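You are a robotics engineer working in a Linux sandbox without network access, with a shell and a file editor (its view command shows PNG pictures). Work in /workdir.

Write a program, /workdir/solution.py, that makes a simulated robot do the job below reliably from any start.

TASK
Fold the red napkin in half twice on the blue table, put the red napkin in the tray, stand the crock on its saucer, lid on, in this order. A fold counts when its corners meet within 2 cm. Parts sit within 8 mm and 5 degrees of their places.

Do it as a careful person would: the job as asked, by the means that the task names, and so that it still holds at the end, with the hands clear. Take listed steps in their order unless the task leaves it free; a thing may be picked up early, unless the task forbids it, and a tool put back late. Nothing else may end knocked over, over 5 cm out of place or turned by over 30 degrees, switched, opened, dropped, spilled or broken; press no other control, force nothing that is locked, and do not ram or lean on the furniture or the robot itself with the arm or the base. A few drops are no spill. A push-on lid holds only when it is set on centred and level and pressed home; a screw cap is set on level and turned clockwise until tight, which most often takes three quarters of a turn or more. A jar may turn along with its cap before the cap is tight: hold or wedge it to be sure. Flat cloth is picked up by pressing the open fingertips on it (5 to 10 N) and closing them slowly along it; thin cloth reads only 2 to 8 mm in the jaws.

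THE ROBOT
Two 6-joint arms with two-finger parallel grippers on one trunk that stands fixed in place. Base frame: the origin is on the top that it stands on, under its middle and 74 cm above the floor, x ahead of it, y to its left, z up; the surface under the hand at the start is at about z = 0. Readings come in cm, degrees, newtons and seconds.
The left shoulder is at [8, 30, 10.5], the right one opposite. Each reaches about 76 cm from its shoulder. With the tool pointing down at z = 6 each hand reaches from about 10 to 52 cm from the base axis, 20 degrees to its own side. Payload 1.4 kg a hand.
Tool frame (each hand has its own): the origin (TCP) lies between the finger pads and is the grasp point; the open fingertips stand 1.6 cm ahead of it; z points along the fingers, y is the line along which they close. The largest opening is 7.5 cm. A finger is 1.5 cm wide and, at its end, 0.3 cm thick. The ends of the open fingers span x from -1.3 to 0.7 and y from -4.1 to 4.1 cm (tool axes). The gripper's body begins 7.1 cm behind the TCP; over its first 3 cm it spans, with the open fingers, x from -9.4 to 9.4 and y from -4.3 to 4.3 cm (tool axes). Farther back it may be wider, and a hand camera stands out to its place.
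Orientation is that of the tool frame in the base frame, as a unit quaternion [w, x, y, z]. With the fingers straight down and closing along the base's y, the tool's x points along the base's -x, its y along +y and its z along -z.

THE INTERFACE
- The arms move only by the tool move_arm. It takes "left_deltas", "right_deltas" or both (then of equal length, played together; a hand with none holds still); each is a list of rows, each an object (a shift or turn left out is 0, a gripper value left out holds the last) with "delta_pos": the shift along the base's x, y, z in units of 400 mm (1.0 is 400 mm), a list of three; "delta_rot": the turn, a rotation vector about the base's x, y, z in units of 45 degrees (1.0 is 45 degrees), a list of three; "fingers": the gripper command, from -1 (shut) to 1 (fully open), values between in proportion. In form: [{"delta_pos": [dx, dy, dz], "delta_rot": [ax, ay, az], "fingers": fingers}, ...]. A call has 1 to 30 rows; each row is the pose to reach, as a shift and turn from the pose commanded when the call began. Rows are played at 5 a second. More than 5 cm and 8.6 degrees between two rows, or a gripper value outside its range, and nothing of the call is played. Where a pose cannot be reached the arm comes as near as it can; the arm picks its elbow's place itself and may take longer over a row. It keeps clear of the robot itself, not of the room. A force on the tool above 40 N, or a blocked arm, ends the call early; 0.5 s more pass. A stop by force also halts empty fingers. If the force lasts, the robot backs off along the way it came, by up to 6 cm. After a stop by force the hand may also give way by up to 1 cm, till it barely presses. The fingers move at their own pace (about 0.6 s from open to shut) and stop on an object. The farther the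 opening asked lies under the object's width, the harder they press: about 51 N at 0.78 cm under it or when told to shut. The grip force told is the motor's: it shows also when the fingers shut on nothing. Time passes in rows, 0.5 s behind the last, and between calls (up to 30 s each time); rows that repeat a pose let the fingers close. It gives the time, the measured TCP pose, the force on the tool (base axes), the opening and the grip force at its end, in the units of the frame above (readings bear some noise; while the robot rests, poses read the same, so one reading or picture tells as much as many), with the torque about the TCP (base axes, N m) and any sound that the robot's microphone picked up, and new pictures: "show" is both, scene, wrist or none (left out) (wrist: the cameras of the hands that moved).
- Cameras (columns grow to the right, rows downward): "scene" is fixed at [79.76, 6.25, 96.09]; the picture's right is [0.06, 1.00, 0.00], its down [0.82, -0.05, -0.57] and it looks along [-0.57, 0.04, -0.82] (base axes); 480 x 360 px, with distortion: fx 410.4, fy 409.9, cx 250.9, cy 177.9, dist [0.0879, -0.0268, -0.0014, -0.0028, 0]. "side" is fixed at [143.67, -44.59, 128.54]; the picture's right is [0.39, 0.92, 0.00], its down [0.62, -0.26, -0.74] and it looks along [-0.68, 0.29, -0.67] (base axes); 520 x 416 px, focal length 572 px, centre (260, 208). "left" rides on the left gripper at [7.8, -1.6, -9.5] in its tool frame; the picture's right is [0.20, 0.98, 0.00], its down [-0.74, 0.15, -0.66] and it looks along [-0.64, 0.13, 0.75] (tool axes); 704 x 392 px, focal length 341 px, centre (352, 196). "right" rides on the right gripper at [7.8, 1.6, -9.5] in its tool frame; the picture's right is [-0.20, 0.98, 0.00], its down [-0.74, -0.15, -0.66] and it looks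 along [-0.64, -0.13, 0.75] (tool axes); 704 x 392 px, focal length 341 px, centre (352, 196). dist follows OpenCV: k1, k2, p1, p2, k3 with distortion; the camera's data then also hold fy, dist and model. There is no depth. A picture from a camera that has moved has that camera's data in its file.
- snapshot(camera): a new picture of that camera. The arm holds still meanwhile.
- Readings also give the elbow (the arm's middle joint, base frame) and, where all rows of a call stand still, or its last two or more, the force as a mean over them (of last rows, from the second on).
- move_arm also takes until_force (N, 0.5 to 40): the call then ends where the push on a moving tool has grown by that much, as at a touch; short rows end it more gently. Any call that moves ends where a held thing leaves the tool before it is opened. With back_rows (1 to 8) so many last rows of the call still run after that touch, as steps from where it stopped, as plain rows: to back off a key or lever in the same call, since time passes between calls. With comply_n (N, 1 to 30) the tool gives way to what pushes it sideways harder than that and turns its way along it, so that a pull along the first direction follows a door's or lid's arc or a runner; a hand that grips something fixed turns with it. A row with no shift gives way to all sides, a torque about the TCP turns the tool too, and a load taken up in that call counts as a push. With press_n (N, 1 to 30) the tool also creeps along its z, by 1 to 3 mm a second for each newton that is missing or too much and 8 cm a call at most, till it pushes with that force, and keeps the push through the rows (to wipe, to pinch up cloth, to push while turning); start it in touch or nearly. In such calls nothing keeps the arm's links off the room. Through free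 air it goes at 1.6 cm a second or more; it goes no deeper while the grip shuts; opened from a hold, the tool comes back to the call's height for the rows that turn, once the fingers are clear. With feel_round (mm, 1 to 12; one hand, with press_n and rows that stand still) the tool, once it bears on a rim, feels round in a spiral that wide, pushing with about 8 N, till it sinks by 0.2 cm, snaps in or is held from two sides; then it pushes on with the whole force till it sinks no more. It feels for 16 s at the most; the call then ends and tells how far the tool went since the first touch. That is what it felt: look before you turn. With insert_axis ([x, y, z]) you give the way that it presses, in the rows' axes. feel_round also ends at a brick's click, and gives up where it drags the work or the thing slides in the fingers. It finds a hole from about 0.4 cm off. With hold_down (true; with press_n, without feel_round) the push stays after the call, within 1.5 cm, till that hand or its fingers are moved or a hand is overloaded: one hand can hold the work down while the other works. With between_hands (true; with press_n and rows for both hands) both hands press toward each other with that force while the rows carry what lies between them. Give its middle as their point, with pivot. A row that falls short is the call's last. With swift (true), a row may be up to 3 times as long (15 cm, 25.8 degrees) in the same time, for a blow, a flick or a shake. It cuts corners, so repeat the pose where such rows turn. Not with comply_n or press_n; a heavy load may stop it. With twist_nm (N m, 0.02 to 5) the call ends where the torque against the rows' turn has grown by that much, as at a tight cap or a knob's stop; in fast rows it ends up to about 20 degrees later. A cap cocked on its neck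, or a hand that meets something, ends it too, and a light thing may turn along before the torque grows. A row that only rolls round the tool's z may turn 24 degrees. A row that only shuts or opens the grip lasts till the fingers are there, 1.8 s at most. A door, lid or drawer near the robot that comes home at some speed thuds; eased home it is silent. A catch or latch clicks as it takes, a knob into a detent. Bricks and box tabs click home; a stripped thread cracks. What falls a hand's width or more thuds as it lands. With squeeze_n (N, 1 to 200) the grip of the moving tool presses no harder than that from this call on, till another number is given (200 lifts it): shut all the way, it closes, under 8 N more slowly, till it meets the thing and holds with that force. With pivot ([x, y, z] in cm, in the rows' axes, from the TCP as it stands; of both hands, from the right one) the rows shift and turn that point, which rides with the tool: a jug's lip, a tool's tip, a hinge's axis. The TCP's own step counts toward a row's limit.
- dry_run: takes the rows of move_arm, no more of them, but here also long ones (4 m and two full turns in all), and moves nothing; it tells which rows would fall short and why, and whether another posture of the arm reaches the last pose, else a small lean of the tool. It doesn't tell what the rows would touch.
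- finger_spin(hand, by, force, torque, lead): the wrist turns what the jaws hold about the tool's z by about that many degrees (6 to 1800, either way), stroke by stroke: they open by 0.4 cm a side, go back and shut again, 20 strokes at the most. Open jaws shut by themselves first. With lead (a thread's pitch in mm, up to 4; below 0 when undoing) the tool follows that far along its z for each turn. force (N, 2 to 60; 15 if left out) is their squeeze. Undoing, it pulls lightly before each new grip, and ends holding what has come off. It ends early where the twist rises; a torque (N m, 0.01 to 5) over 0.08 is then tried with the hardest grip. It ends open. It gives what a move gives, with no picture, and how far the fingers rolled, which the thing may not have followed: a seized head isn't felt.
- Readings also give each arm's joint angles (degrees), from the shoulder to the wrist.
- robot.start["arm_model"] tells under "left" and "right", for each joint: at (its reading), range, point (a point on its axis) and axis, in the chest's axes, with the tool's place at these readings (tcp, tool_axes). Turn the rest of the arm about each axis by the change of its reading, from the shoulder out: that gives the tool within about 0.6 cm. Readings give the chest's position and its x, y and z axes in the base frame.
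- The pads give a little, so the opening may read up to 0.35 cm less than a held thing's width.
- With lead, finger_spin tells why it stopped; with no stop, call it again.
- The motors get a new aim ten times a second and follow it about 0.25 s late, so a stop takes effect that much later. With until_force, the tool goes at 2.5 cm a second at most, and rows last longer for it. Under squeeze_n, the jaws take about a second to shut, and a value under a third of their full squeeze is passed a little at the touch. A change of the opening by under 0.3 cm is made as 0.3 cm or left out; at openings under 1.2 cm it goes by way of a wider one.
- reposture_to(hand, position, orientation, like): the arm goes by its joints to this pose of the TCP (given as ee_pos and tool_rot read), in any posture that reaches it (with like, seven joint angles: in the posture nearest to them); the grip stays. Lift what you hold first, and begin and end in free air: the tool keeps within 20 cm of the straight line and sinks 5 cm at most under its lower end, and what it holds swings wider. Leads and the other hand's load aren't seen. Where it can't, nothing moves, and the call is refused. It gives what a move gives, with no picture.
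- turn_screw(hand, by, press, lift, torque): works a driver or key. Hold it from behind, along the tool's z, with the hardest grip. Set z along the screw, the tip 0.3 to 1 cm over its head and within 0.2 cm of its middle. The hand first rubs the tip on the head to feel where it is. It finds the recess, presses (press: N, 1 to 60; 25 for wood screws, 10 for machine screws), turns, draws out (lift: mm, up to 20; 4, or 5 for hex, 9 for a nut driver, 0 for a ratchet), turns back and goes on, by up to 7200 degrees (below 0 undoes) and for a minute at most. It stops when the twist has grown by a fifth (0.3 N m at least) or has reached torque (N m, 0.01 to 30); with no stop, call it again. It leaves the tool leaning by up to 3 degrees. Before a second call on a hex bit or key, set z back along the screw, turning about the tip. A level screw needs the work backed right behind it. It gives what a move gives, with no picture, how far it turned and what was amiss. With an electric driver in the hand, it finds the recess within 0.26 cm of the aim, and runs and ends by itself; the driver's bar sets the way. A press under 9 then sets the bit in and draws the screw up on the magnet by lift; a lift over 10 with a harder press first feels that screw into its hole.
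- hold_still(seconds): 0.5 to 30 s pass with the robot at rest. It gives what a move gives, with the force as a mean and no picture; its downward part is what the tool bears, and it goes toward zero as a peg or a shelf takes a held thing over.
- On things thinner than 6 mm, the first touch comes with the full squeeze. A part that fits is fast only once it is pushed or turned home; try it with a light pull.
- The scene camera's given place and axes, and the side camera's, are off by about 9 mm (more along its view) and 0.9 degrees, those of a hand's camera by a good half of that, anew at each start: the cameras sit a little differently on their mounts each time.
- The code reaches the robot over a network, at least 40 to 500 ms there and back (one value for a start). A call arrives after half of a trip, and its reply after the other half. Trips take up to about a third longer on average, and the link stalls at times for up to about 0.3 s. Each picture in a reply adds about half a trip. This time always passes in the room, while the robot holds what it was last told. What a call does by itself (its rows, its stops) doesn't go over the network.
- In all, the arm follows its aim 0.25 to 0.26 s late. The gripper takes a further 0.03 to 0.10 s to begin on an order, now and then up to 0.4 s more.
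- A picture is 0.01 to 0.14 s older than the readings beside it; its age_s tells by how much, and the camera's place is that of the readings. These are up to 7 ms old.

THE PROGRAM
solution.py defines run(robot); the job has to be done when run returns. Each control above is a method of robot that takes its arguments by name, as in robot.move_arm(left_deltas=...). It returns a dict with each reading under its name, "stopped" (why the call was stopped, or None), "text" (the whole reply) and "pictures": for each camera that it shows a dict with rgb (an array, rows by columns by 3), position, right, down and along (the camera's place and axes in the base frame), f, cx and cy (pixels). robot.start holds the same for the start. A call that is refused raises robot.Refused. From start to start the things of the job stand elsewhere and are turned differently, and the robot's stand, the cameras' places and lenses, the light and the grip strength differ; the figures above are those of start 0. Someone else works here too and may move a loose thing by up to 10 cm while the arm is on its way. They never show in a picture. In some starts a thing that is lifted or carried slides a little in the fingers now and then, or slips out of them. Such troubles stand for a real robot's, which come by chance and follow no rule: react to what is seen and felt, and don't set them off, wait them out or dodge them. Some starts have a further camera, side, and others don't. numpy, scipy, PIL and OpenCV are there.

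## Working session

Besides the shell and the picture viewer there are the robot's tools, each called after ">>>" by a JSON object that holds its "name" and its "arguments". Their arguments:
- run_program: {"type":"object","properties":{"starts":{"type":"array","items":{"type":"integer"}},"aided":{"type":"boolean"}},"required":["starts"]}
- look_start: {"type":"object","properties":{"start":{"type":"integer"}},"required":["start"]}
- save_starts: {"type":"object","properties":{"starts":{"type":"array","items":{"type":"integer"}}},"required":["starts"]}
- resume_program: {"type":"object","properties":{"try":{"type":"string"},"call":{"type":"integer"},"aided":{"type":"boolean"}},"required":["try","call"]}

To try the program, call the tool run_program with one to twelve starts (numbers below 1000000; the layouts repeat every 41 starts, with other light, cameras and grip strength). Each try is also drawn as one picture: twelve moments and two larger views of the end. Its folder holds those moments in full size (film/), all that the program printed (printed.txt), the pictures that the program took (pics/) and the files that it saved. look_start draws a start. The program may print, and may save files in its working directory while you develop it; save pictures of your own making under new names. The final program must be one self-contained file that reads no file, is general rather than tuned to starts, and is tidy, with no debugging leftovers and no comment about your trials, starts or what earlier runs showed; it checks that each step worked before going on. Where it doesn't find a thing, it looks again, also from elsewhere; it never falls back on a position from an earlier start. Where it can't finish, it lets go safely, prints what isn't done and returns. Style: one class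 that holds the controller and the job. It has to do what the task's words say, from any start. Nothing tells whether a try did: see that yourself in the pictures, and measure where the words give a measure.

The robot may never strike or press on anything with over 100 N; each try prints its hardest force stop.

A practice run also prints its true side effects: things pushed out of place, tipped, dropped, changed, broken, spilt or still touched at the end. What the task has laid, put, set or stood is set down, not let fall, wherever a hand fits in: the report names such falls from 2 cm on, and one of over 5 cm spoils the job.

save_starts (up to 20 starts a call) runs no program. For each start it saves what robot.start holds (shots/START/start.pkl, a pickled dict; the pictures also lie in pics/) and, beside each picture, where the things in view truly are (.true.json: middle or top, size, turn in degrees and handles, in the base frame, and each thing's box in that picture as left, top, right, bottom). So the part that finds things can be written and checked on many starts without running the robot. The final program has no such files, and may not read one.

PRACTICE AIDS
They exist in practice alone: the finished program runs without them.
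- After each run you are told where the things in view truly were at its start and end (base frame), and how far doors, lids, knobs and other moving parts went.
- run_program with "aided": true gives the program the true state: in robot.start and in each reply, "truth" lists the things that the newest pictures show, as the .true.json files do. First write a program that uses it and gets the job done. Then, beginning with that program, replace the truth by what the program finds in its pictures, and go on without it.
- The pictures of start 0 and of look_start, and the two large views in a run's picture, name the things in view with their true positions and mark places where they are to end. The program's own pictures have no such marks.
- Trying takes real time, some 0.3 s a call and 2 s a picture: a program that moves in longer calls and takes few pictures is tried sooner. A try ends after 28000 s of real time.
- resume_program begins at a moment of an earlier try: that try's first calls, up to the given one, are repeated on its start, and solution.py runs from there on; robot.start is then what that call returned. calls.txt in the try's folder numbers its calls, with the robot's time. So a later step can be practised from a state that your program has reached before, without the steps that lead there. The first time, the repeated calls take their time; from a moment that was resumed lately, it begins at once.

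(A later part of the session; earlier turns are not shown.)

```bash
cd /workdir/dev; cat p4_base.py
```

```text
# ---------------------------------------------------------------- controller and job

class Unfinished(Exception):
    """A step of the job could not be done."""


REST = {"left": vec(20, -15, 65, 80, 0, 0), "right": vec(-20, -15, 65, 80, 0, 0)}
HOME = joints("left", vec(39, 30, 11), DOWN)  # the posture at which the tool's place reads true
SPREAD = np.r_[0.4, 0.4, 0.4, 2.3, 1.3, 2.2, np.full(3, 0.38), np.full(3, 0.35), np.full(3, 0.17)]


class Job:
    def __init__(self, robot):
        self.robot = robot
        self.state = robot.start
        self.errors = {h: np.zeros(15) for h in HANDS}
        self.errors.update(scene=np.zeros(6), side=np.zeros(6))
        self.aim = {h: self.reading(h) for h in HANDS}
        self.jaws = {h: 7.5 for h in HANDS}
        self.adrift = set()  # hands whose aim is known only roughly, since a row fell short
        self.holding = set()  # hands that have pinched the napkin and not let it go
        self.places = {}
        self.lookouts = {}

    # ------------------------------------------------------------ moving

    def reading(self, hand):
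        return vec(*self.state[hand + "_ee_pos"]), from_quat(self.state[hand + "_tool_rot"])

    def angles(self, hand):
        return joints(hand, *self.reading(hand))

    def pose(self, hand):
        return self.true(hand, self.angles(hand))

    def shift(self, hand, e):
        return forward(hand, HOME)[0] - forward(hand, HOME + e[:6])[0] + e[12:]

    def true(self, hand, q, errors=None):
        """Where the tool truly is at these readings; the errors are of joints, camera mount and tool."""
        e = self.errors[hand] if errors is None else errors
        p, R = forward(hand, q + e[:6])
        return p + self.shift(hand, e), R

    def width(self, hand):
        return self.state[hand + "_width"]

    def posture(self, hand, p, R):
        """Joint readings that truly put the tool at p, turned as nearly to R as the arm reaches; or None."""
        offsets = self.errors[hand][:6]
        p = p - self.shift(hand, self.errors[hand])
        axis = np.cross(vec(*(p[:2] - BASE[hand]), 0), UP)
        for extra in sorted(np.arange(-70, 125, 1.5), key=abs):
            leaning = turn(axis, extra) @ R
            q = joints(hand, p, leaning)
            for _ in range(3):
                if abs(q[5]) > 113:
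                    leaning = turn(leaning[:, 2], math.copysign(112, q[5]) - q[5]) @ leaning
                    q = joints(hand, p, leaning)
            if slack(q - offsets) > 0 and unhindered(hand, q):
                return q - offsets
        return None

    def command(self, hand, p, R):
        q = self.posture(hand, p, R)
        if q is None:
            raise Unfinished("a place is out of reach")
        return q

    def exactly(self, hand, p, R, margin=1.0):
        """The arm's balls if it reaches this very pose, else None."""
        q = joints(hand, p - self.shift(hand, self.errors[hand]), R)
        if slack(q - self.errors[hand][:6]) > margin and unhindered(hand, q):
            return body(hand, q)
        return None

    def leeway(self, poses):
        """The least shift along x that brings all of these (hand, place, turn) into reach."""
        for x in sorted(np.arange(-15, 15.1, 1.5), key=lambda x: abs(x - 0.1)):
            if all(self.posture(hand, p + (x, 0, 0), R) is not None for hand, p, R in poses):
                return vec(x, 0, 0)
        raise Unfinished("a place is out of reach")

    def play(self, tracks, jaws=None, rest=0, **options):
        """Send each hand through its joint angles, a row each; jaws gives openings in cm, one or one a row."""
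        count = max(len(t) for t in tracks.values()) + rest
        for first in range(0, count, 30):
            rows = {}
            for hand, track in tracks.items():
                p0, R0 = self.aim[hand]
                opening = np.broadcast_to((jaws or {}).get(hand, self.jaws[hand]), count)
                rows[hand + "_deltas"] = []
                for k in range(first, min(count, first + 30)):
                    p, R = self.aim[hand] = forward(hand, track[min(k, len(track) - 1)])
                    self.jaws[hand] = float(opening[k])
                    rows[hand + "_deltas"].append({"delta_pos": ((p - p0) / 40).tolist(),
                                                   "delta_rot": (rotvec(R @ R0.T) / 45).tolist(),
                                                   "fingers": min(1.0, self.jaws[hand] / 3.75 - 1)})
            self.state = self.robot.move_arm(**rows, **options)
            if self.state["stopped"] or "out of reach" in self.state["text"]:
                for hand in tracks:
                    if self.state["stopped"] or "short by 0.0 cm" not in self.state["text"]:
                        self.aim[hand] = self.reading(hand)
                    else:
                        self.aim[hand] = self.aim[hand][0], self.reading(hand)[1]
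                if not self.state["stopped"]:
                    self.adrift.update(tracks)
                return False
        return True

    def thin(self, routes, step):
        """Rows along finely sampled joint routes, none longer than step cm or the matching turn."""
        lengths = []
        for hand, route in routes.items():
            poses = [forward(hand, q) for q in route]
            lengths.append([max(np.linalg.norm(b[0] - a[0]) / step,
                                np.linalg.norm(rotvec(b[1] @ a[1].T)) / max(7.5, 1.65 * step))
                            for a, b in zip(poses, poses[1:])])
        way = np.r_[0, np.cumsum(np.max(lengths, axis=0) + 1e-6)]
        marks = np.linspace(0, way[-1], math.ceil(way[-1]) + 1)[1:]
        return {h: np.array([np.interp(marks, way, j) for j in np.transpose(r)]).T for h, r in routes.items()}

    def aimed(self, hand):
        return joints(hand, *self.aim[hand])

    def swing(self, goals, jaws=None, step=8.0, **options):
        """Go by the joints to these angles, with empty hands or in free air."""
        routes = {}
        for hand, goal in goals.items():
            route = np.linspace(self.aimed(hand), goal, 21)
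            floor = min(forward(hand, route[0])[0][2], forward(hand, goal)[0][2], 14)
            for q in route[1:-1]:
                while forward(hand, q)[0][2] < floor and q[1] > -30:
                    q[1] -= 1
            routes[hand] = route
        return self.play(self.thin(routes, step), jaws, swift=step > 4.6, **options)

    def rest(self, *hands):
        """Take empty hands out of the way."""
        self.swing({h: REST[h] for h in hands})
        for hand in self.adrift.intersection(hands):
            p, R = self.aim[hand] = forward(hand, REST[hand])
            self.state = self.robot.reposture_to(hand=hand, position=p.tolist(), orientation=to_quat(R),
                                                 like=self.state[hand + "_joint angles"])
            self.adrift.remove(hand)

    def glide(self, ways, jaws=None, step=4.0, **options):
        """Take each hand in straight lines through its list of true poses."""
        routes = {}
        for hand, way in ways.items():
            way = [self.true(hand, self.aimed(hand))] + list(way)
            route = [self.aimed(hand)]
            for (p0, R0), (p1, R1) in zip(way, way[1:]):
                spin = rotvec(R1 @ R0.T)
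                for s in np.linspace(0, 1, 9)[1:]:
                    R = Rotation.from_rotvec(spin * s, degrees=True).as_matrix() @ R0
                    q = self.posture(hand, p0 + (p1 - p0) * s, R)
                    route.append(route[-1] if q is None else q)
            routes[hand] = route
        return self.play(self.thin(routes, step), jaws, **options)

    def settle(self, goals, within=0.15, tries=3):
        """Take out what the soft joints lag behind these true poses."""
        for _ in range(tries):
            tracks = {}
            for hand, (p, R) in goals.items():
                q = self.posture(hand, p, R)
                if q is not None and np.linalg.norm(self.pose(hand)[0] - p) > within:
                    tracks[hand] = [self.aimed(hand) + np.clip(q - self.angles(hand), -2, 2)]
                    tracks[hand][0][3] = min(tracks[hand][0][3], 87.0)
            if not tracks or not self.play(tracks):
                break

    def hold(self, jaws, rows=1, **options):
        return self.play({h: [self.aimed(h)] * rows for h in jaws}, jaws, **options)

    # ------------------------------------------------------------ seeing

    def placed(self, view, errors=None):
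        """The view with its camera where it truly was."""
        e = self.errors[view["name"]] if errors is None else errors
        if view["name"] in HANDS:
            p, R = self.true(view["name"], view["q"], e)
            at, axes = self.mount(view["name"], e)
            return dict(view, at=p + R @ at, axes=axes @ R.T)
        spin = Rotation.from_rotvec(e[3:], degrees=True).as_matrix()
        return dict(view, at=view["given"][0] + e[:3], axes=view["given"][1] @ spin.T)

    def mount(self, hand, errors=None):
        e = self.errors[hand] if errors is None else errors
        return CAMERA_AT[hand] + e[6:9], CAMERA_AXES[hand] @ Rotation.from_rotvec(e[9:12], degrees=True).as_matrix().T

    def view(self, name, picture):
        rgb = np.asarray(picture["rgb"])
        smooth = cv2.GaussianBlur(rgb.astype(np.float32), (0, 0), 0.8)
        view = {"name": name, "rgb": rgb, "f": picture["f"], "fy": picture.get("fy", picture["f"]),
                "cx": picture["cx"], "cy": picture["cy"], "dist": picture.get("dist"),
                "given": (vec(*picture["position"]), np.array([picture["right"], picture["down"], picture["along"]])),
                "tints": tints(rgb), "warm": smooth[..., 0] - smooth[..., 2], "free": np.ones(rgb.shape[:2], np.uint8)}
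        view["is"] = materials(view["tints"])
        if name in HANDS:
            view["q"], view["width"] = self.angles(name), self.width(name)
            view["free"] = unhidden(*self.mount(name), view["width"], 7 if self.errors[name].any() else 20)
        return self.placed(view)

    def look(self, name):
        return self.view(name, self.robot.snapshot(camera=name)["pictures"][name])

    def lookout_table(self, hand):
        """Random postures at base angle 0 from which the hand camera looks downward."""
        if hand not in self.lookouts:
            rng = np.random.default_rng(0)
            rows = []
            for q in rng.uniform([0, -28, 32, 55, -55, -112], [0, 65, 125, 82, 55, 112], (4000, 6)):
                p, R = forward(hand, q)
                at, axes = p + R @ CAMERA_AT[hand], CAMERA_AXES[hand] @ R.T
                if p[2] > 13 and at[2] > 17 and axes[2, 2] < -0.45 and p[0] > 16:
                    rows.append((q, at - vec(*BASE[hand], 0), axes, p[2]))
            self.lookouts[hand] = [np.array(column) for column in zip(*rows)]
        return self.lookouts[hand]

    def lookout(self, hand, points, width, unlike=(), other=None, above=13):
        """Joint angles from which the hand camera shows these points best."""
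        qs, at, axes, height = self.lookout_table(hand)
        free = unhidden(*self.mount(hand), width, 18)
        free[:14], free[-14:], free[:, :14], free[:, -14:] = 0, 0, 0, 0
        local = points[::1 + len(points) // 24] - vec(*BASE[hand], 0)
        ranked = []
        for az in np.clip(heading(local.mean(0)) + np.arange(-30, 31, 10), -95, 95):
            sight = (local @ turn(UP, az))[None] - at[:, None]
            d = sight @ axes.transpose(0, 2, 1)
            uv = (vec(352, 196) + 340.7 * d[..., :2] / np.maximum(d[..., 2:], 0.5)).astype(int)
            seen = free[np.clip(uv[..., 1], 0, 391), np.clip(uv[..., 0], 0, 703)]
            far = np.linalg.norm(sight, axis=2)
            merit = (seen * np.minimum(1, 30 / far) * (sight[..., 2] / far) ** 2).mean(1) * seen.mean(1) ** 2
            q = qs + vec(az, 0, 0, 0, 0, 0)
            score = merit * np.exp(-np.abs(q - self.aimed(hand)).max(1) / 400) * (height > above)
            for used in unlike:
                score = score * step_up(np.abs(q - used).max(1), 0, 110)
            ranked += [(score[i], q[i]) for i in np.argsort(-score)[:40]]
        others = body(OTHER[hand], self.aimed(OTHER[hand]) if other is None else other)
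        for score, q in sorted(ranked, key=lambda r: -r[0]):
            way = np.linspace(q, self.aimed(hand), 7)[:5]
            if all(gap(body(hand, on_way), others) > APART + 1 and unhindered(hand, on_way) for on_way in way):
                return q - self.errors[hand][:6]
        return REST[hand]

    # ------------------------------------------------------------ finding the things, and the arms' errors

    def visit(self, goals, width=7.5):
        """Pictures from the hand cameras at these joint angles."""
        self.swing(goals, {h: width for h in goals}, step=9.0, rest=1)
        return [self.look(h) for h in goals]

    def find_things(self, views):
        taken = []
        for name, room in (("tray", 15), ("saucer", 8), ("lid", 7), ("crock", 7), ("napkin", 0)):
            self.places[name] = spot(views, name, taken)
            if self.places[name] is not None:
                taken.append((self.places[name], room))
        return len(taken) == 5

    def survey(self):
        """Find every thing, and fit the errors of joints and cameras to the things' outlines."""
        views = [self.view(n, p) for n, p in self.state["pictures"].items()]
        self.glide({h: [(self.pose(h)[0] + 5 * UP, turn(self.pose(h)[1][:, 1], -15) @ self.pose(h)[1])] for h in HANDS})
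        sweep = [(-10, -28, -105), (30, 28, 105), (70, -28, -105), (-30, 28, 105), (20, 0, 0), (85, 28, 105)]
        for k, (az, side, roll) in enumerate(sweep):
            views += self.visit({h: vec(az, -10, 65, 82, side, roll) * MIRROR[h] for h in HANDS})
            if k in (1, 2):
                views += [self.look(n) for n in ("scene", "side") if n in self.robot.start["pictures"]]
            if k and self.find_things(views):
                break
        else:
            raise Unfinished("not found: " + ", ".join(n for n, p in self.places.items() if p is None))
        self.calibrate(views, (30, 14, 7))
        used = {h: [v["q"] for v in views if v["name"] == h] for h in HANDS}
        for k in range(4):
            goals = {}
            for hand in HANDS:
                near = sorted(STUFF, key=lambda n: np.linalg.norm(self.places[n][:2] - BASE[hand]))
                near = [n for n in near if np.linalg.norm(self.places[n][:2] - BASE[hand]) < 48] or near[:1]
                name = near[k % len(near)]
                goals[hand] = self.lookout(hand, outline(name, self.places[name])[::4], 7.5, used[hand][1:],
                                           goals.get(OTHER[hand], REST[OTHER[hand]]))
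                used[hand].append(goals[hand])
            views += self.visit(goals)
        self.calibrate(views, (14, 7, 4))
        self.top = table_top([self.placed(v) for v in views])

    def calibrate(self, views, reaches):
        """Least squares over the errors of arms and cameras and the places of the rigid things."""
        names = list(self.errors) + list(STUFF)
        value = lambda n: self.errors[n] if n in self.errors else self.places[n]
        ends = np.cumsum([len(value(n)) for n in names])
        part = {n: np.arange(end - len(value(n)), end) for n, end in zip(names, ends)}
        x = np.concatenate([value(n) for n in names])
        mean, spread = x.copy(), np.full(len(x), 3.0)
        for n in self.errors:
            mean[part[n]], spread[part[n]] = 0, SPREAD if n in HANDS else 0.6
        spread[[part[n][2] for n in RIMS]] = 0.01
        tips = {(h, side): [] for h in HANDS for side in (-1, 1)}
        for view in views:
            if view["name"] in HANDS and view["width"] > 7.3:
                for side, uv in view.setdefault("tips", fingertips(view)).items():
                    tips[view["name"], side].append(uv)

        def tip_misfit(hand, side, uv):
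            def misfit(x):
                at, axes = self.mount(hand, x[part[hand]])
                return (project(dict(HAND_LENS, at=at, axes=axes), tip_point(side, 7.5))[0] - uv) / 1.2
            return misfit, part[hand][6:12], 99.0, 1.0

        def rim_misfit(view, reach):
            now = self.placed(view, x[part[view["name"]]])
            seen = {n: rim_edges(now, n, x[part[n]], reach if view["name"] in HANDS else reach / 2) for n in STUFF}
            seen = {n: s for n, s in seen.items() if len(s[0]) > 7}

            def misfit(x):
                now = self.placed(view, x[part[view["name"]]])
                return np.concatenate([((project(now, outline(n, x[part[n]])[k])[0] - uv) * normal).sum(1)
                                       for n, (k, uv, normal) in seen.items()])
            count = sum(len(s[0]) for s in seen.values())
            noise = 1.5 if view["name"] in HANDS else 0.7
            return misfit, np.concatenate([part[n] for n in [view["name"], *seen]]), reach / 3, \
                min(1, 10 / count) / noise ** 2 if count else 0

        for reach in reaches:
            terms = [tip_misfit(h, side, np.median(uv, axis=0)) for (h, side), uv in tips.items() if uv]
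            terms += [t for t in (rim_misfit(v, reach) for v in views) if t[3]]
            slopes = [np.transpose([(f(x + 0.01 * (np.arange(len(x)) == i)) - f(x)) * 100 for i in used])
                      for f, used, _, _ in terms]
            for _ in range(6):
                H, g = np.diag(spread ** -2), (x - mean) / spread ** 2
                for (f, used, scale, weight), J in zip(terms, slopes):
                    r = f(x)
                    w = weight / (1 + (r / scale) ** 2)
                    H[np.ix_(used, used)] += J.T @ (J * w[:, None])
                    g[used] += J.T @ (w * r)
                x = x - np.linalg.solve(H, g)
        for n in names:
            value(n)[:] = x[part[n]]
```

```bash
cd /workdir/dev; cat p5_spread.py
```

```text
    # ------------------------------------------------------------ room on the table

    def clearance(self, xy, things=STUFF):
        """Level distance from points to the nearest of these things or part of the robot's stand."""
        gaps = [distance_to(n, self.places[n], xy) for n in things] + [np.linalg.norm(xy, axis=-1) - 6]
        for hand in HANDS:
            local = np.abs(xy - BASE[hand]) - (4.5, 10)
            gaps.append(np.linalg.norm(np.maximum(local, 0), axis=-1) + np.minimum(local.max(-1), 0))
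        return np.min(gaps, axis=0)

    def room(self, things):
        """The coarse map's points, and their distance from these things and the table's edge."""
        xy = plane(MAP_ORIGIN, MAP_STEP, MAP_SHAPE, 0)[..., :2]
        room = np.minimum(self.clearance(xy, things), cv2.distanceTransform(self.top, cv2.DIST_L2, 3) * MAP_STEP + 1)
        return xy, np.where((self.top > 0) & (xy[..., 0] > 0), room, -50).astype(np.float32)

    def best_zone(self, things):
        """Merit, middle and turn of the best square among these things on which to lay the napkin out."""
        xy, room = self.room(things)
        grid = (np.indices((91, 91)) - 45.0).transpose(1, 2, 0) * MAP_STEP
        best = (-np.inf,)
        for angle in range(-50, 51, 5):
            axes = turn(UP, angle)[:2, :2]
            score = cv2.erode(room, (np.abs(grid @ axes).max(2) <= SIDE / 2).astype(np.uint8))
            score = np.minimum(score, 4) + 2 * np.minimum(score, 0)
            for hand, side in zip(HANDS, (1, -1)):
                near, far = (np.linalg.norm(xy + axes @ (u, 14 * side) - BASE[hand], axis=2) for u in (-14, 14))
                score = score - 0.1 * np.maximum(far - 46, 0) - 0.7 * np.maximum(np.maximum(near, far) - 57, 0)
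                score = score - 0.25 * np.maximum(19 - near, 0)
                arm = xy + axes @ (-14, 14 * side) - BASE[hand]
                along = np.clip(-(arm @ BASE[hand]) / (arm ** 2).sum(2).clip(1), 0, 1)
                score = score - 0.4 * np.maximum(17 - np.linalg.norm(BASE[hand] + along[..., None] * arm, axis=2), 0)
            best = max(best, (score.max() - abs(angle) / 15, *xy[np.unravel_index(score.argmax(), score.shape)], angle))
        return best

    def plan_zone(self):
        """Choose that square; the things that have to make way for it."""
        options = []
        for movable in ((), ("lid",), ("crock",), ("lid", "crock")):
            merit, *zone = self.best_zone([n for n in STUFF if n not in movable])
            options.append((merit - 4 * len(movable), zone, movable))
            if max(options)[0] > 3 - 4 * max(1, len(movable)):
                break
        merit, zone, movable = max(options)
        self.middle, self.axes = vec(*zone[:2], 0), turn(UP, zone[2])
        self.near = min(HANDS, key=lambda h: np.linalg.norm(self.middle[:2] - BASE[h]))
        self.far = OTHER[self.near]
        return movable

    def at(self, ahead, aside, z, hand):
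        """A point given from the middle of that square; aside counts toward this hand's side."""
        return self.middle + self.axes @ vec(ahead, aside if hand == "left" else -aside, z)

    # ------------------------------------------------------------ handling cloth

    def hidden(self, camera):
        """Balls of the arms that stand between a camera and the table."""
        return [ball for h in HANDS for ball in body(h, self.angles(h) + self.errors[h][:6])[:6 if h == camera else None]
                if h != camera or ball[2] < 15]

    def map_napkin(self, hands, guess, matters=None, sharp=3.2):
        """Picture the napkin, which should lie about a ring of points, till its outline is known where it matters."""
        points = plane(guess.mean(0)[:2] - CELL * CELLS / 2, CELL, (CELLS, CELLS), guess[0, 2])
        evidence = np.zeros((2, CELLS, CELLS))
        used = {h: [] for h in hands}
        wanted = guess
        for k in range(4):
            hand = min(hands, key=lambda h: np.linalg.norm(wanted.mean(0)[:2] - BASE[h]) + 12 * len(used[h]))
            used[hand].append(self.lookout(hand, wanted, 0.0, used[hand]))
            views = self.visit({hand: used[hand][-1]}, 0.0) + ([] if k else [self.look("scene")])
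            for view in views:
                evidence = np.maximum(evidence, cloth_evidence(view, points, self.hidden(view["name"])))
            mask = silhouette(*evidence)
            if mask.sum() * CELL ** 2 > 30:
                edge = cv2.morphologyEx(mask, cv2.MORPH_GRADIENT, np.ones((7, 7), np.uint8)) > 0
                wanted = points[edge & (evidence.max(0) < sharp)]
                wanted = wanted[matters(wanted[:, :2])] if matters else wanted
                if len(wanted) < 40:
                    break
        if mask.sum() * CELL ** 2 <= 30:
            raise Unfinished("the napkin is not to be seen")
        self.places["napkin"] = points[mask > 0].mean(0)
        return shape_of(points[..., :2], mask)

    def stance(self, hand, point, across, opening, other=None, askew=90, roll=0):
        """The tool's turn for a pinch at a point, closing as nearly along a direction as it can; or None."""
        others = body(OTHER[hand], self.aimed(OTHER[hand]) if other is None else other)
        crockery = np.array([[*self.places["crock"][:2], 2, 6.5], [*self.places["lid"][:2], 0, 4.5]])
        options = []
        for step in range(0, 360, 10):
            yaw, off = heading(across) + 90 + step, abs(wrap(step, 180))
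            fingers = point + np.outer((-1, 1), turn(UP, yaw)[:2, 1]) * opening / 2
            room = min(self.clearance(fingers, RIMS).min(), np.abs(distance_to("tray", self.places["tray"], fingers)).min())
            cost = off / 20 + abs(wrap(yaw - heading(point - BASE[hand]) - roll)) / 100 + 5 * max(0, 1.2 - room)
            if off <= askew and room > 0.3:
                options += [(cost + abs(lean) / 15, yaw, lean) for lean in range(-30, 41, 5)]
        for cost, yaw, lean in sorted(options):
            R = tool(yaw, lean)
            low, high = (self.exactly(hand, vec(*point, z) - 1.6 * R[:, 2], R) for z in (-1, 4))
            if low is not None and high is not None and gap(low, others) > APART and gap(low[6:-1], crockery) > 0.5:
                return R
        return None

    def edge_grip(self, hand, edge, way, opening, layers=1, **options):
        """Point and turn for a pinch with one finger on the cloth and one on the table beside its edge; or None."""
        point = edge + opening / 4 * way
        R = self.stance(hand, point, way, opening, **options)
        return None if R is None else (point, dipped(R, -6.5 * layers / opening * way))

    def both(self, grip):
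        """Grips for the two hands at once, by a function of a hand and the other's posture; or None."""
        grips, other = {}, REST[self.near]
        for hand in (self.far, self.near):
            grips[hand] = grip(hand, other)
            if grips[hand] is None:
                return None
            other = self.command(hand, vec(*grips[hand][0], 1.5), grips[hand][1])
        return grips

    def nudge(self, shifts, step=2.5, **options):
        """Shift the hands' aims, keeping what settle() has made up for."""
        ways = {}
        for hand, shift in shifts.items():
            p, R = self.true(hand, self.aimed(hand))
            ways[hand] = [(p + shift, R)]
        return self.glide(ways, step=step, **options)

    def tip(self, hand):
        p, R = self.pose(hand)
        return p + 1.6 * R[:, 2]

    def level(self, xy):
        """Height of what lies under a point: the table or the tray's floor."""
        return 0.6 if distance_to("tray", self.places["tray"], xy[:2]) < 0 else 0.0

    def press(self, grips, opening, within=0.3):
        """Set the fingertips down at each hand's point and turn, and press; how far they were sent below the touch."""
        # A leaning finger touches with its edge and slides ahead; the arm gives, which raises the finger farther from its base.
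        touch = {h: vec(*(xy - 1.5 * R[:2, 2]), self.level(xy) + 0.5 * abs(R[2, 0])) for h, (xy, R) in grips.items()}
        turns = {h: dipped(R, 1.1 * unit(xy - BASE[h])) for h, (xy, R) in grips.items()}
        above = lambda z: {h: (touch[h] + z * UP - 1.6 * R[:, 2], R) for h, R in turns.items()}
        self.swing({h: self.command(h, p + self.leeway([(h, p, R)]), R) for h, (p, R) in above(9).items()},
                   {h: opening for h in grips})
        self.glide({h: [pose] for h, pose in above(2.5).items()}, step=3.0)
        self.settle(above(2.5), within, tries=2)
        if any(np.linalg.norm((self.tip(h) - touch[h])[:2]) > 1.2 for h in grips):
            self.nudge({h: 7 * UP for h in grips})
            raise Unfinished("a hand did not get to the napkin")
        depth = {h: 0.3 + 0.024 * np.linalg.norm(xy - BASE[h]) for h, (xy, R) in grips.items()}
        self.nudge({h: (touch[h][2] - depth[h] - self.tip(h)[2]) * UP for h in grips}, step=0.8)
        more = {h: min(0.7, (10 - self.state[h + "_force"][2]) / 8) for h in grips if self.state[h + "_force"][2] < 7}
        if more:
            self.nudge({h: -d * UP for h, d in more.items()})
        return {h: d + more.get(h, 0) for h, d in depth.items()}

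    def pinch(self, grips, opening, within=0.3):
        """Press the open fingertips on the cloth, shut them slowly and lift a little; where they shut."""
        depth = self.press(grips, opening, within)
        widths = np.r_[np.linspace(opening, 1.3, math.ceil((opening - 1.3) / 1.5) + 1)[1:], 0]
        self.holding.update(grips)
        self.hold({h: widths for h in grips}, len(widths))
        spots = {h: self.tip(h) for h in grips}
        self.nudge({h: (2.5 + depth[h]) * UP for h in grips})
        return spots

    def holds(self, hand):
        return self.jaws[hand] == 0 and self.width(hand) > 0.04

    def let_go(self, hands, opening=4.0):
        """Open, draw the fingers back and make sure that no cloth has stayed on them."""
        low = {h: self.pose(h) for h in hands}
        ways = {h: [(p - 4 * R[:, 2] + z * UP, R) for z in (0, 5)] for h, (p, R) in low.items()}
        self.holding.difference_update(hands)
        for attempt in range(4):
            self.hold({h: opening for h in hands})
            self.glide({h: [(p + self.leeway([(h, p, R)]), R) for p, R in ways[h]] for h in hands}, step=3.0)
            self.hold({h: 0 for h in hands})
            hands = [h for h in hands if self.holds(h)]
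            if not hands:
                return
            self.glide({h: [(low[h][0] + UP, low[h][1])] for h in hands}, step=3.0)
            opening = (1.5, 7.5, 4.0, 4.0)[attempt]
        raise Unfinished("the napkin clings to a finger")

    def carry(self, ways, step=4.0, rest=0):
        """Take the fingertips that hold the napkin through these points, each with the tool's turn if the arm reaches so."""
        poses = {h: [] for h in ways}
        for stop in zip(*ways.values()):
            shift = self.leeway([(h, p - 1.6 * R[:, 2], R) for h, (p, R) in zip(ways, stop)])
            for hand, (p, R) in zip(ways, stop):
                R = self.true(hand, self.command(hand, p + shift - 1.6 * R[:, 2], R))[1]
                poses[hand].append((p + shift - 1.6 * R[:, 2], R))
        self.glide(poses, step=step, rest=rest)
        if self.state["stopped"] or not all(map(self.holds, ways)):
            raise Unfinished("the napkin slipped out of the fingers")

    def radial(self, hand, p, lean=15):
        return tool(heading(p[:2] - BASE[hand]), lean)

    def put_down(self):
        """Lower whatever the hands may still hold of the napkin onto the table, and clear them."""
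        hands = sorted(self.holding)
        idle = [h for h in HANDS if h not in hands]
        if idle:
            self.nudge({h: max(0.1, 10 - self.tip(h)[2]) * UP for h in idle})
            self.rest(*idle)
        if hands:
            if max(self.tip(h)[2] for h in hands) > 7:
                ends = {h: self.at(-5, 11, 3, h) for h in hands}
                self.glide({h: [(p + 1.6 * UP, self.radial(h, p))] for h, p in ends.items()})
            self.let_go(hands)

    # ------------------------------------------------------------ laying the napkin out

    def take(self, hand, shape, merit, **options):
        """Pinch the napkin at the best tip of its outline that can be got at; where it is held."""
        for opening in (4.0, 5.0, 6.0, 4.5):
            score = merit(shape.rim) + 6 * pointed(shape)
            for _ in range(12):
                tip = shape.rim[score.argmax()]
                grip = self.edge_grip(hand, tip, inward(shape, tip), opening, **options)
                if grip:
                    break
                score[np.linalg.norm(shape.rim - tip, axis=1) < 3] -= 100
            else:
                break
            spot = self.pinch({hand: grip}, opening)[hand]
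            if self.width(hand) > 0.11:
                return spot
            self.let_go([hand])
            shape = self.map_napkin([hand], ring(tip, 8, 0.3), lambda xy: np.linalg.norm(xy - tip, axis=1) < 9)
        raise Unfinished("the napkin could not be pinched")

    def stretch(self, middle, turns, span):
        """Draw the hands apart until the cloth between them is taut; the span at which it is."""
        while True:
            self.carry({h: [(middle + self.axes[:, 1] * side * span / 2, turns[h])] for h, side in zip(HANDS, (1, -1))}, rest=1)
            got = (self.tip("left") - self.tip("right")) @ self.axes[:, 1]
            if span - got > 2.5 or span > 39.5:
                return got
            span += 4.5

    def lay_out(self, square=False):
        """Lift the napkin with both hands and lay it on the table toward the robot.

        If they hold two neighbouring corners squarely, the tools turn with the cloth, so that its edge stays straight.
        """
        def pair(ahead, z, span):
            edge = max(12, span / 2)
            return {self.far: self.at(ahead, edge, z, self.far), self.near: self.at(ahead, edge - span, z, self.far)}

        def turns(slope):
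            if not square:
                return {h: self.radial(h, self.at(-5, 12, 0, h)) for h in HANDS}
            down, across = turn(self.axes[:, 1], slope) @ self.axes[:, 0], {h: self.middle - self.at(0, 1, 0, h) for h in HANDS}
            return {h: aligned(sense[h] * (across[h] - down), self.LEAN * (across[h] + self.axes[:, 0]) - UP) for h in HANDS}

        def through(*stops, **options):
            self.carry({h: [(points[h], turns(slope)[h]) for points, slope in stops] for h in HANDS}, **options)
        tips = {h: self.tip(h) for h in HANDS}
        sense = {h: np.sign(self.pose(h)[1][:, 0] @ (tips[OTHER[h]] - tips[h])) for h in HANDS}
        span = np.linalg.norm((tips["left"] - tips["right"])[:2])
        raised = pair(4, 33, span - 2)
        self.carry({h: [(vec(*(0.96 * tips[h] + 0.04 * tips[OTHER[h]])[:2], 16), self.pose(h)[1]), (raised[h], turns(90)[h])]
                    for h in HANDS})
        span = self.stretch(sum(raised.values()) / 2, turns(90), span + 2) + 0.3
        deep = 29 if span < 33 else 25
        first, last = deep - 5, -14
        while np.linalg.norm(pair(first, 0, span)[self.far][:2] - BASE[self.far]) > 68:
            first -= 1
        while np.linalg.norm(pair(last, 0, span)[self.near][:2] - BASE[self.near]) < 19 and last < -11:
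            last += 1
        through((pair(first, deep + 3, span), 90), rest=3)
        through((pair(first - 3, deep - 1, span), 80), (pair(last + 9, 8, span), 40),
                (pair(last, self.LOW if span < 33 else 3.5, span), 0), step=3.0)

    LEAN, LOW = 0.4, 1.5

    def lift_heap(self, hand, shape):
        """Take the napkin by a part that sticks out and let it hang."""
        def merit(rim):
            cramped = 3 * np.maximum(4 - np.abs(self.clearance(rim)), 0)
            reach = np.linalg.norm(rim - BASE[hand], axis=1)
            return np.linalg.norm(rim - rim.mean(0), axis=1) - cramped - np.maximum(np.abs(reach - 36) - 16, 0)
        self.rest(OTHER[hand])
        here = self.take(hand, shape, merit)
        self.carry({hand: [(vec(*(0.8 * here + 0.2 * self.middle)[:2], 30), self.radial(hand, here))]})

    def draw_out(self, shape):
        """Let the heap hang from one hand and trail it on the table; the other hand takes the corner that hung lowest."""
        near, far = self.near, self.far
        if np.linalg.norm(shape.rim - BASE[near], axis=1).min() > 50:
            self.lift_heap(far, shape)
            self.carry({far: [(p, self.radial(far, self.middle)) for p in (self.at(0, 12, 42, far), self.at(0, -3, 4, far))]})
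            self.let_go([far])
            self.rest(far)
            shape = self.map_napkin([near], ring(self.middle, 12, 0.3))
        self.lift_heap(near, shape)
        top, end = self.at(2, 24, 40, far), self.at(-4, -20, 9, far)
        self.carry({near: [(p, self.radial(near, top)) for p in (self.at(2, 10, 45, far), top)]}, rest=3)
        self.carry({near: [(end, tool(0.6 * heading(top - end) + 0.4 * heading(end[:2] - BASE[near]), 25))]})
        way = unit((top - end)[:2])
        shape = self.map_napkin([far], ring(self.at(0, 5, 0, far), 9, 0.3), lambda xy: (xy - end[:2]) @ way > 12)
        self.take(far, shape, lambda rim: rim @ way)

    def take_next(self, shape, way):
        """With the free hand take the corner, one side's length from the held one, that lies farthest along a way."""
        held = self.tip(self.far)[:2]

        def merit(rim):
            return rim @ way - 3 * np.maximum(np.abs(np.linalg.norm(rim - held, axis=1) - 26.5) - 5, 0)
        self.take(self.near, shape, merit)

    def far_corners(self, shape):
        """The two far tips of the outline, if they are a side's length apart with straight cloth between; else None."""
        box = corners(shape, self.axes[:, 0])
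        along = unit(box[0] - box[3])
        edge = shape.rim[(shape.rim - box[0]) @ (-along[1], along[0]) < 8]
        if abs(sides(box)[3] - SIDE) < 2.5 and blunt(shape, box)[[0, 3]].max() < 2.8 and ragged(edge, box) < 2 and shape.area > 550:
            return {"left": nearest(shape.rim, box[0]), "right": nearest(shape.rim, box[3])}
        return None

    def open_out(self):
        """Lay the napkin out from both hands, going from corner to corner till it hangs by one of its sides."""
        ahead = self.axes[:2, 0]
        for again in (True, True, True, False):
            self.lay_out()
            self.let_go([self.near])
            held = self.tip(self.far)[:2]
            shape = self.map_napkin([self.near], ring(self.at(6, 0, 0, self.far), 15, 0.3), lambda xy: (xy - held) @ ahead > 10)
            if not again or self.far_corners(shape):
                break
            self.take_next(shape, ahead)
        self.let_go([self.far])

    def take_side(self, shape, tips):
        """Take two neighbouring corners, one with each hand; False if they are out of reach."""
        roll = {"left": 45, "right": -45}
        grips = self.both(lambda h, other: self.edge_grip(h, tips[h], inward(shape, tips[h]), 4.0, other=other, askew=40, roll=roll[h]))
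        if grips is None:
            return False
        self.pinch(grips, 4.0)
        for hand in [h for h in HANDS if self.width(h) <= 0.11]:
            self.let_go([hand])
            shape = self.map_napkin([hand], ring(tips[hand], 8, 0.3), lambda xy: np.linalg.norm(xy - tips[hand], axis=1) < 9)
            self.take(hand, shape, lambda rim: -np.linalg.norm(rim - tips[hand], axis=1), roll=roll[hand])
        return True

    def smooth(self, box, ks):
        """Stroke two corners flat: one finger holds the cloth down while the other slides out over the corner."""
        ways = {h: unit(unit(box[k - 1] - box[k]) + unit(box[(k + 1) % 4] - box[k])) for h, k in zip(HANDS, ks)}
        tips = dict(zip(HANDS, box[list(ks)]))

        def grip(hand, other):
            R = self.stance(hand, tips[hand] + (self.START - 3) * ways[hand], ways[hand], 6.0, other, askew=20)
            return None if R is None else (tips[hand] + self.START * ways[hand], dipped(R, self.DIP * ways[hand]))
        grips = self.both(grip)
        if grips is None:
            return
        depth = self.press(grips, 1.3)
        widths = np.linspace(1.3, 7.0, 6)[1:]
        tracks = {}
        for hand, way in ways.items():
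            p, R = self.true(hand, self.aimed(hand))
            out = -R[:, 1] * np.sign(R[:2, 1] @ way) * (1, 1, 0)
            tracks[hand] = [self.command(hand, p + (w / 2 - 0.3) * out, R) for w in widths]
        self.play(tracks, {h: widths for h in HANDS})
        self.nudge({h: (6 + depth[h]) * UP for h in HANDS})

    START, DIP = 4.2, 1.2

    def spread(self):
        """Lay the napkin out flat; its corners then."""
        guess = ring(self.places["napkin"], 11, 0.3)
        for _ in range(10):
            shape = self.map_napkin(HANDS, guess)
            guess = ring(self.middle, 19, 0.3)
            if self.is_flat(shape):
                return shape
            tips = self.far_corners(shape)
            if tips and self.take_side(shape, tips):
                self.lay_out(square=True)
                self.let_go(HANDS, 3.0)
                continue
            if shape.area > 650:
                across = unit((self.at(0, -1, 0, self.far) - self.middle)[:2])
                self.rest(self.near)
                self.take(self.far, shape, lambda rim: rim @ (0.5 * self.axes[:2, 0] - across))
                self.take_next(shape, across)
            else:
                self.draw_out(shape)
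            self.open_out()
        raise Unfinished("the napkin would not lie flat")

    def is_flat(self, shape):
        box = corners(shape, self.axes[:, 0])
        return np.abs(sides(box) - SIDE).max() < 1.5 and blunt(shape, box).max() < 2.2 and ragged(shape.rim, box) < 1.5
```

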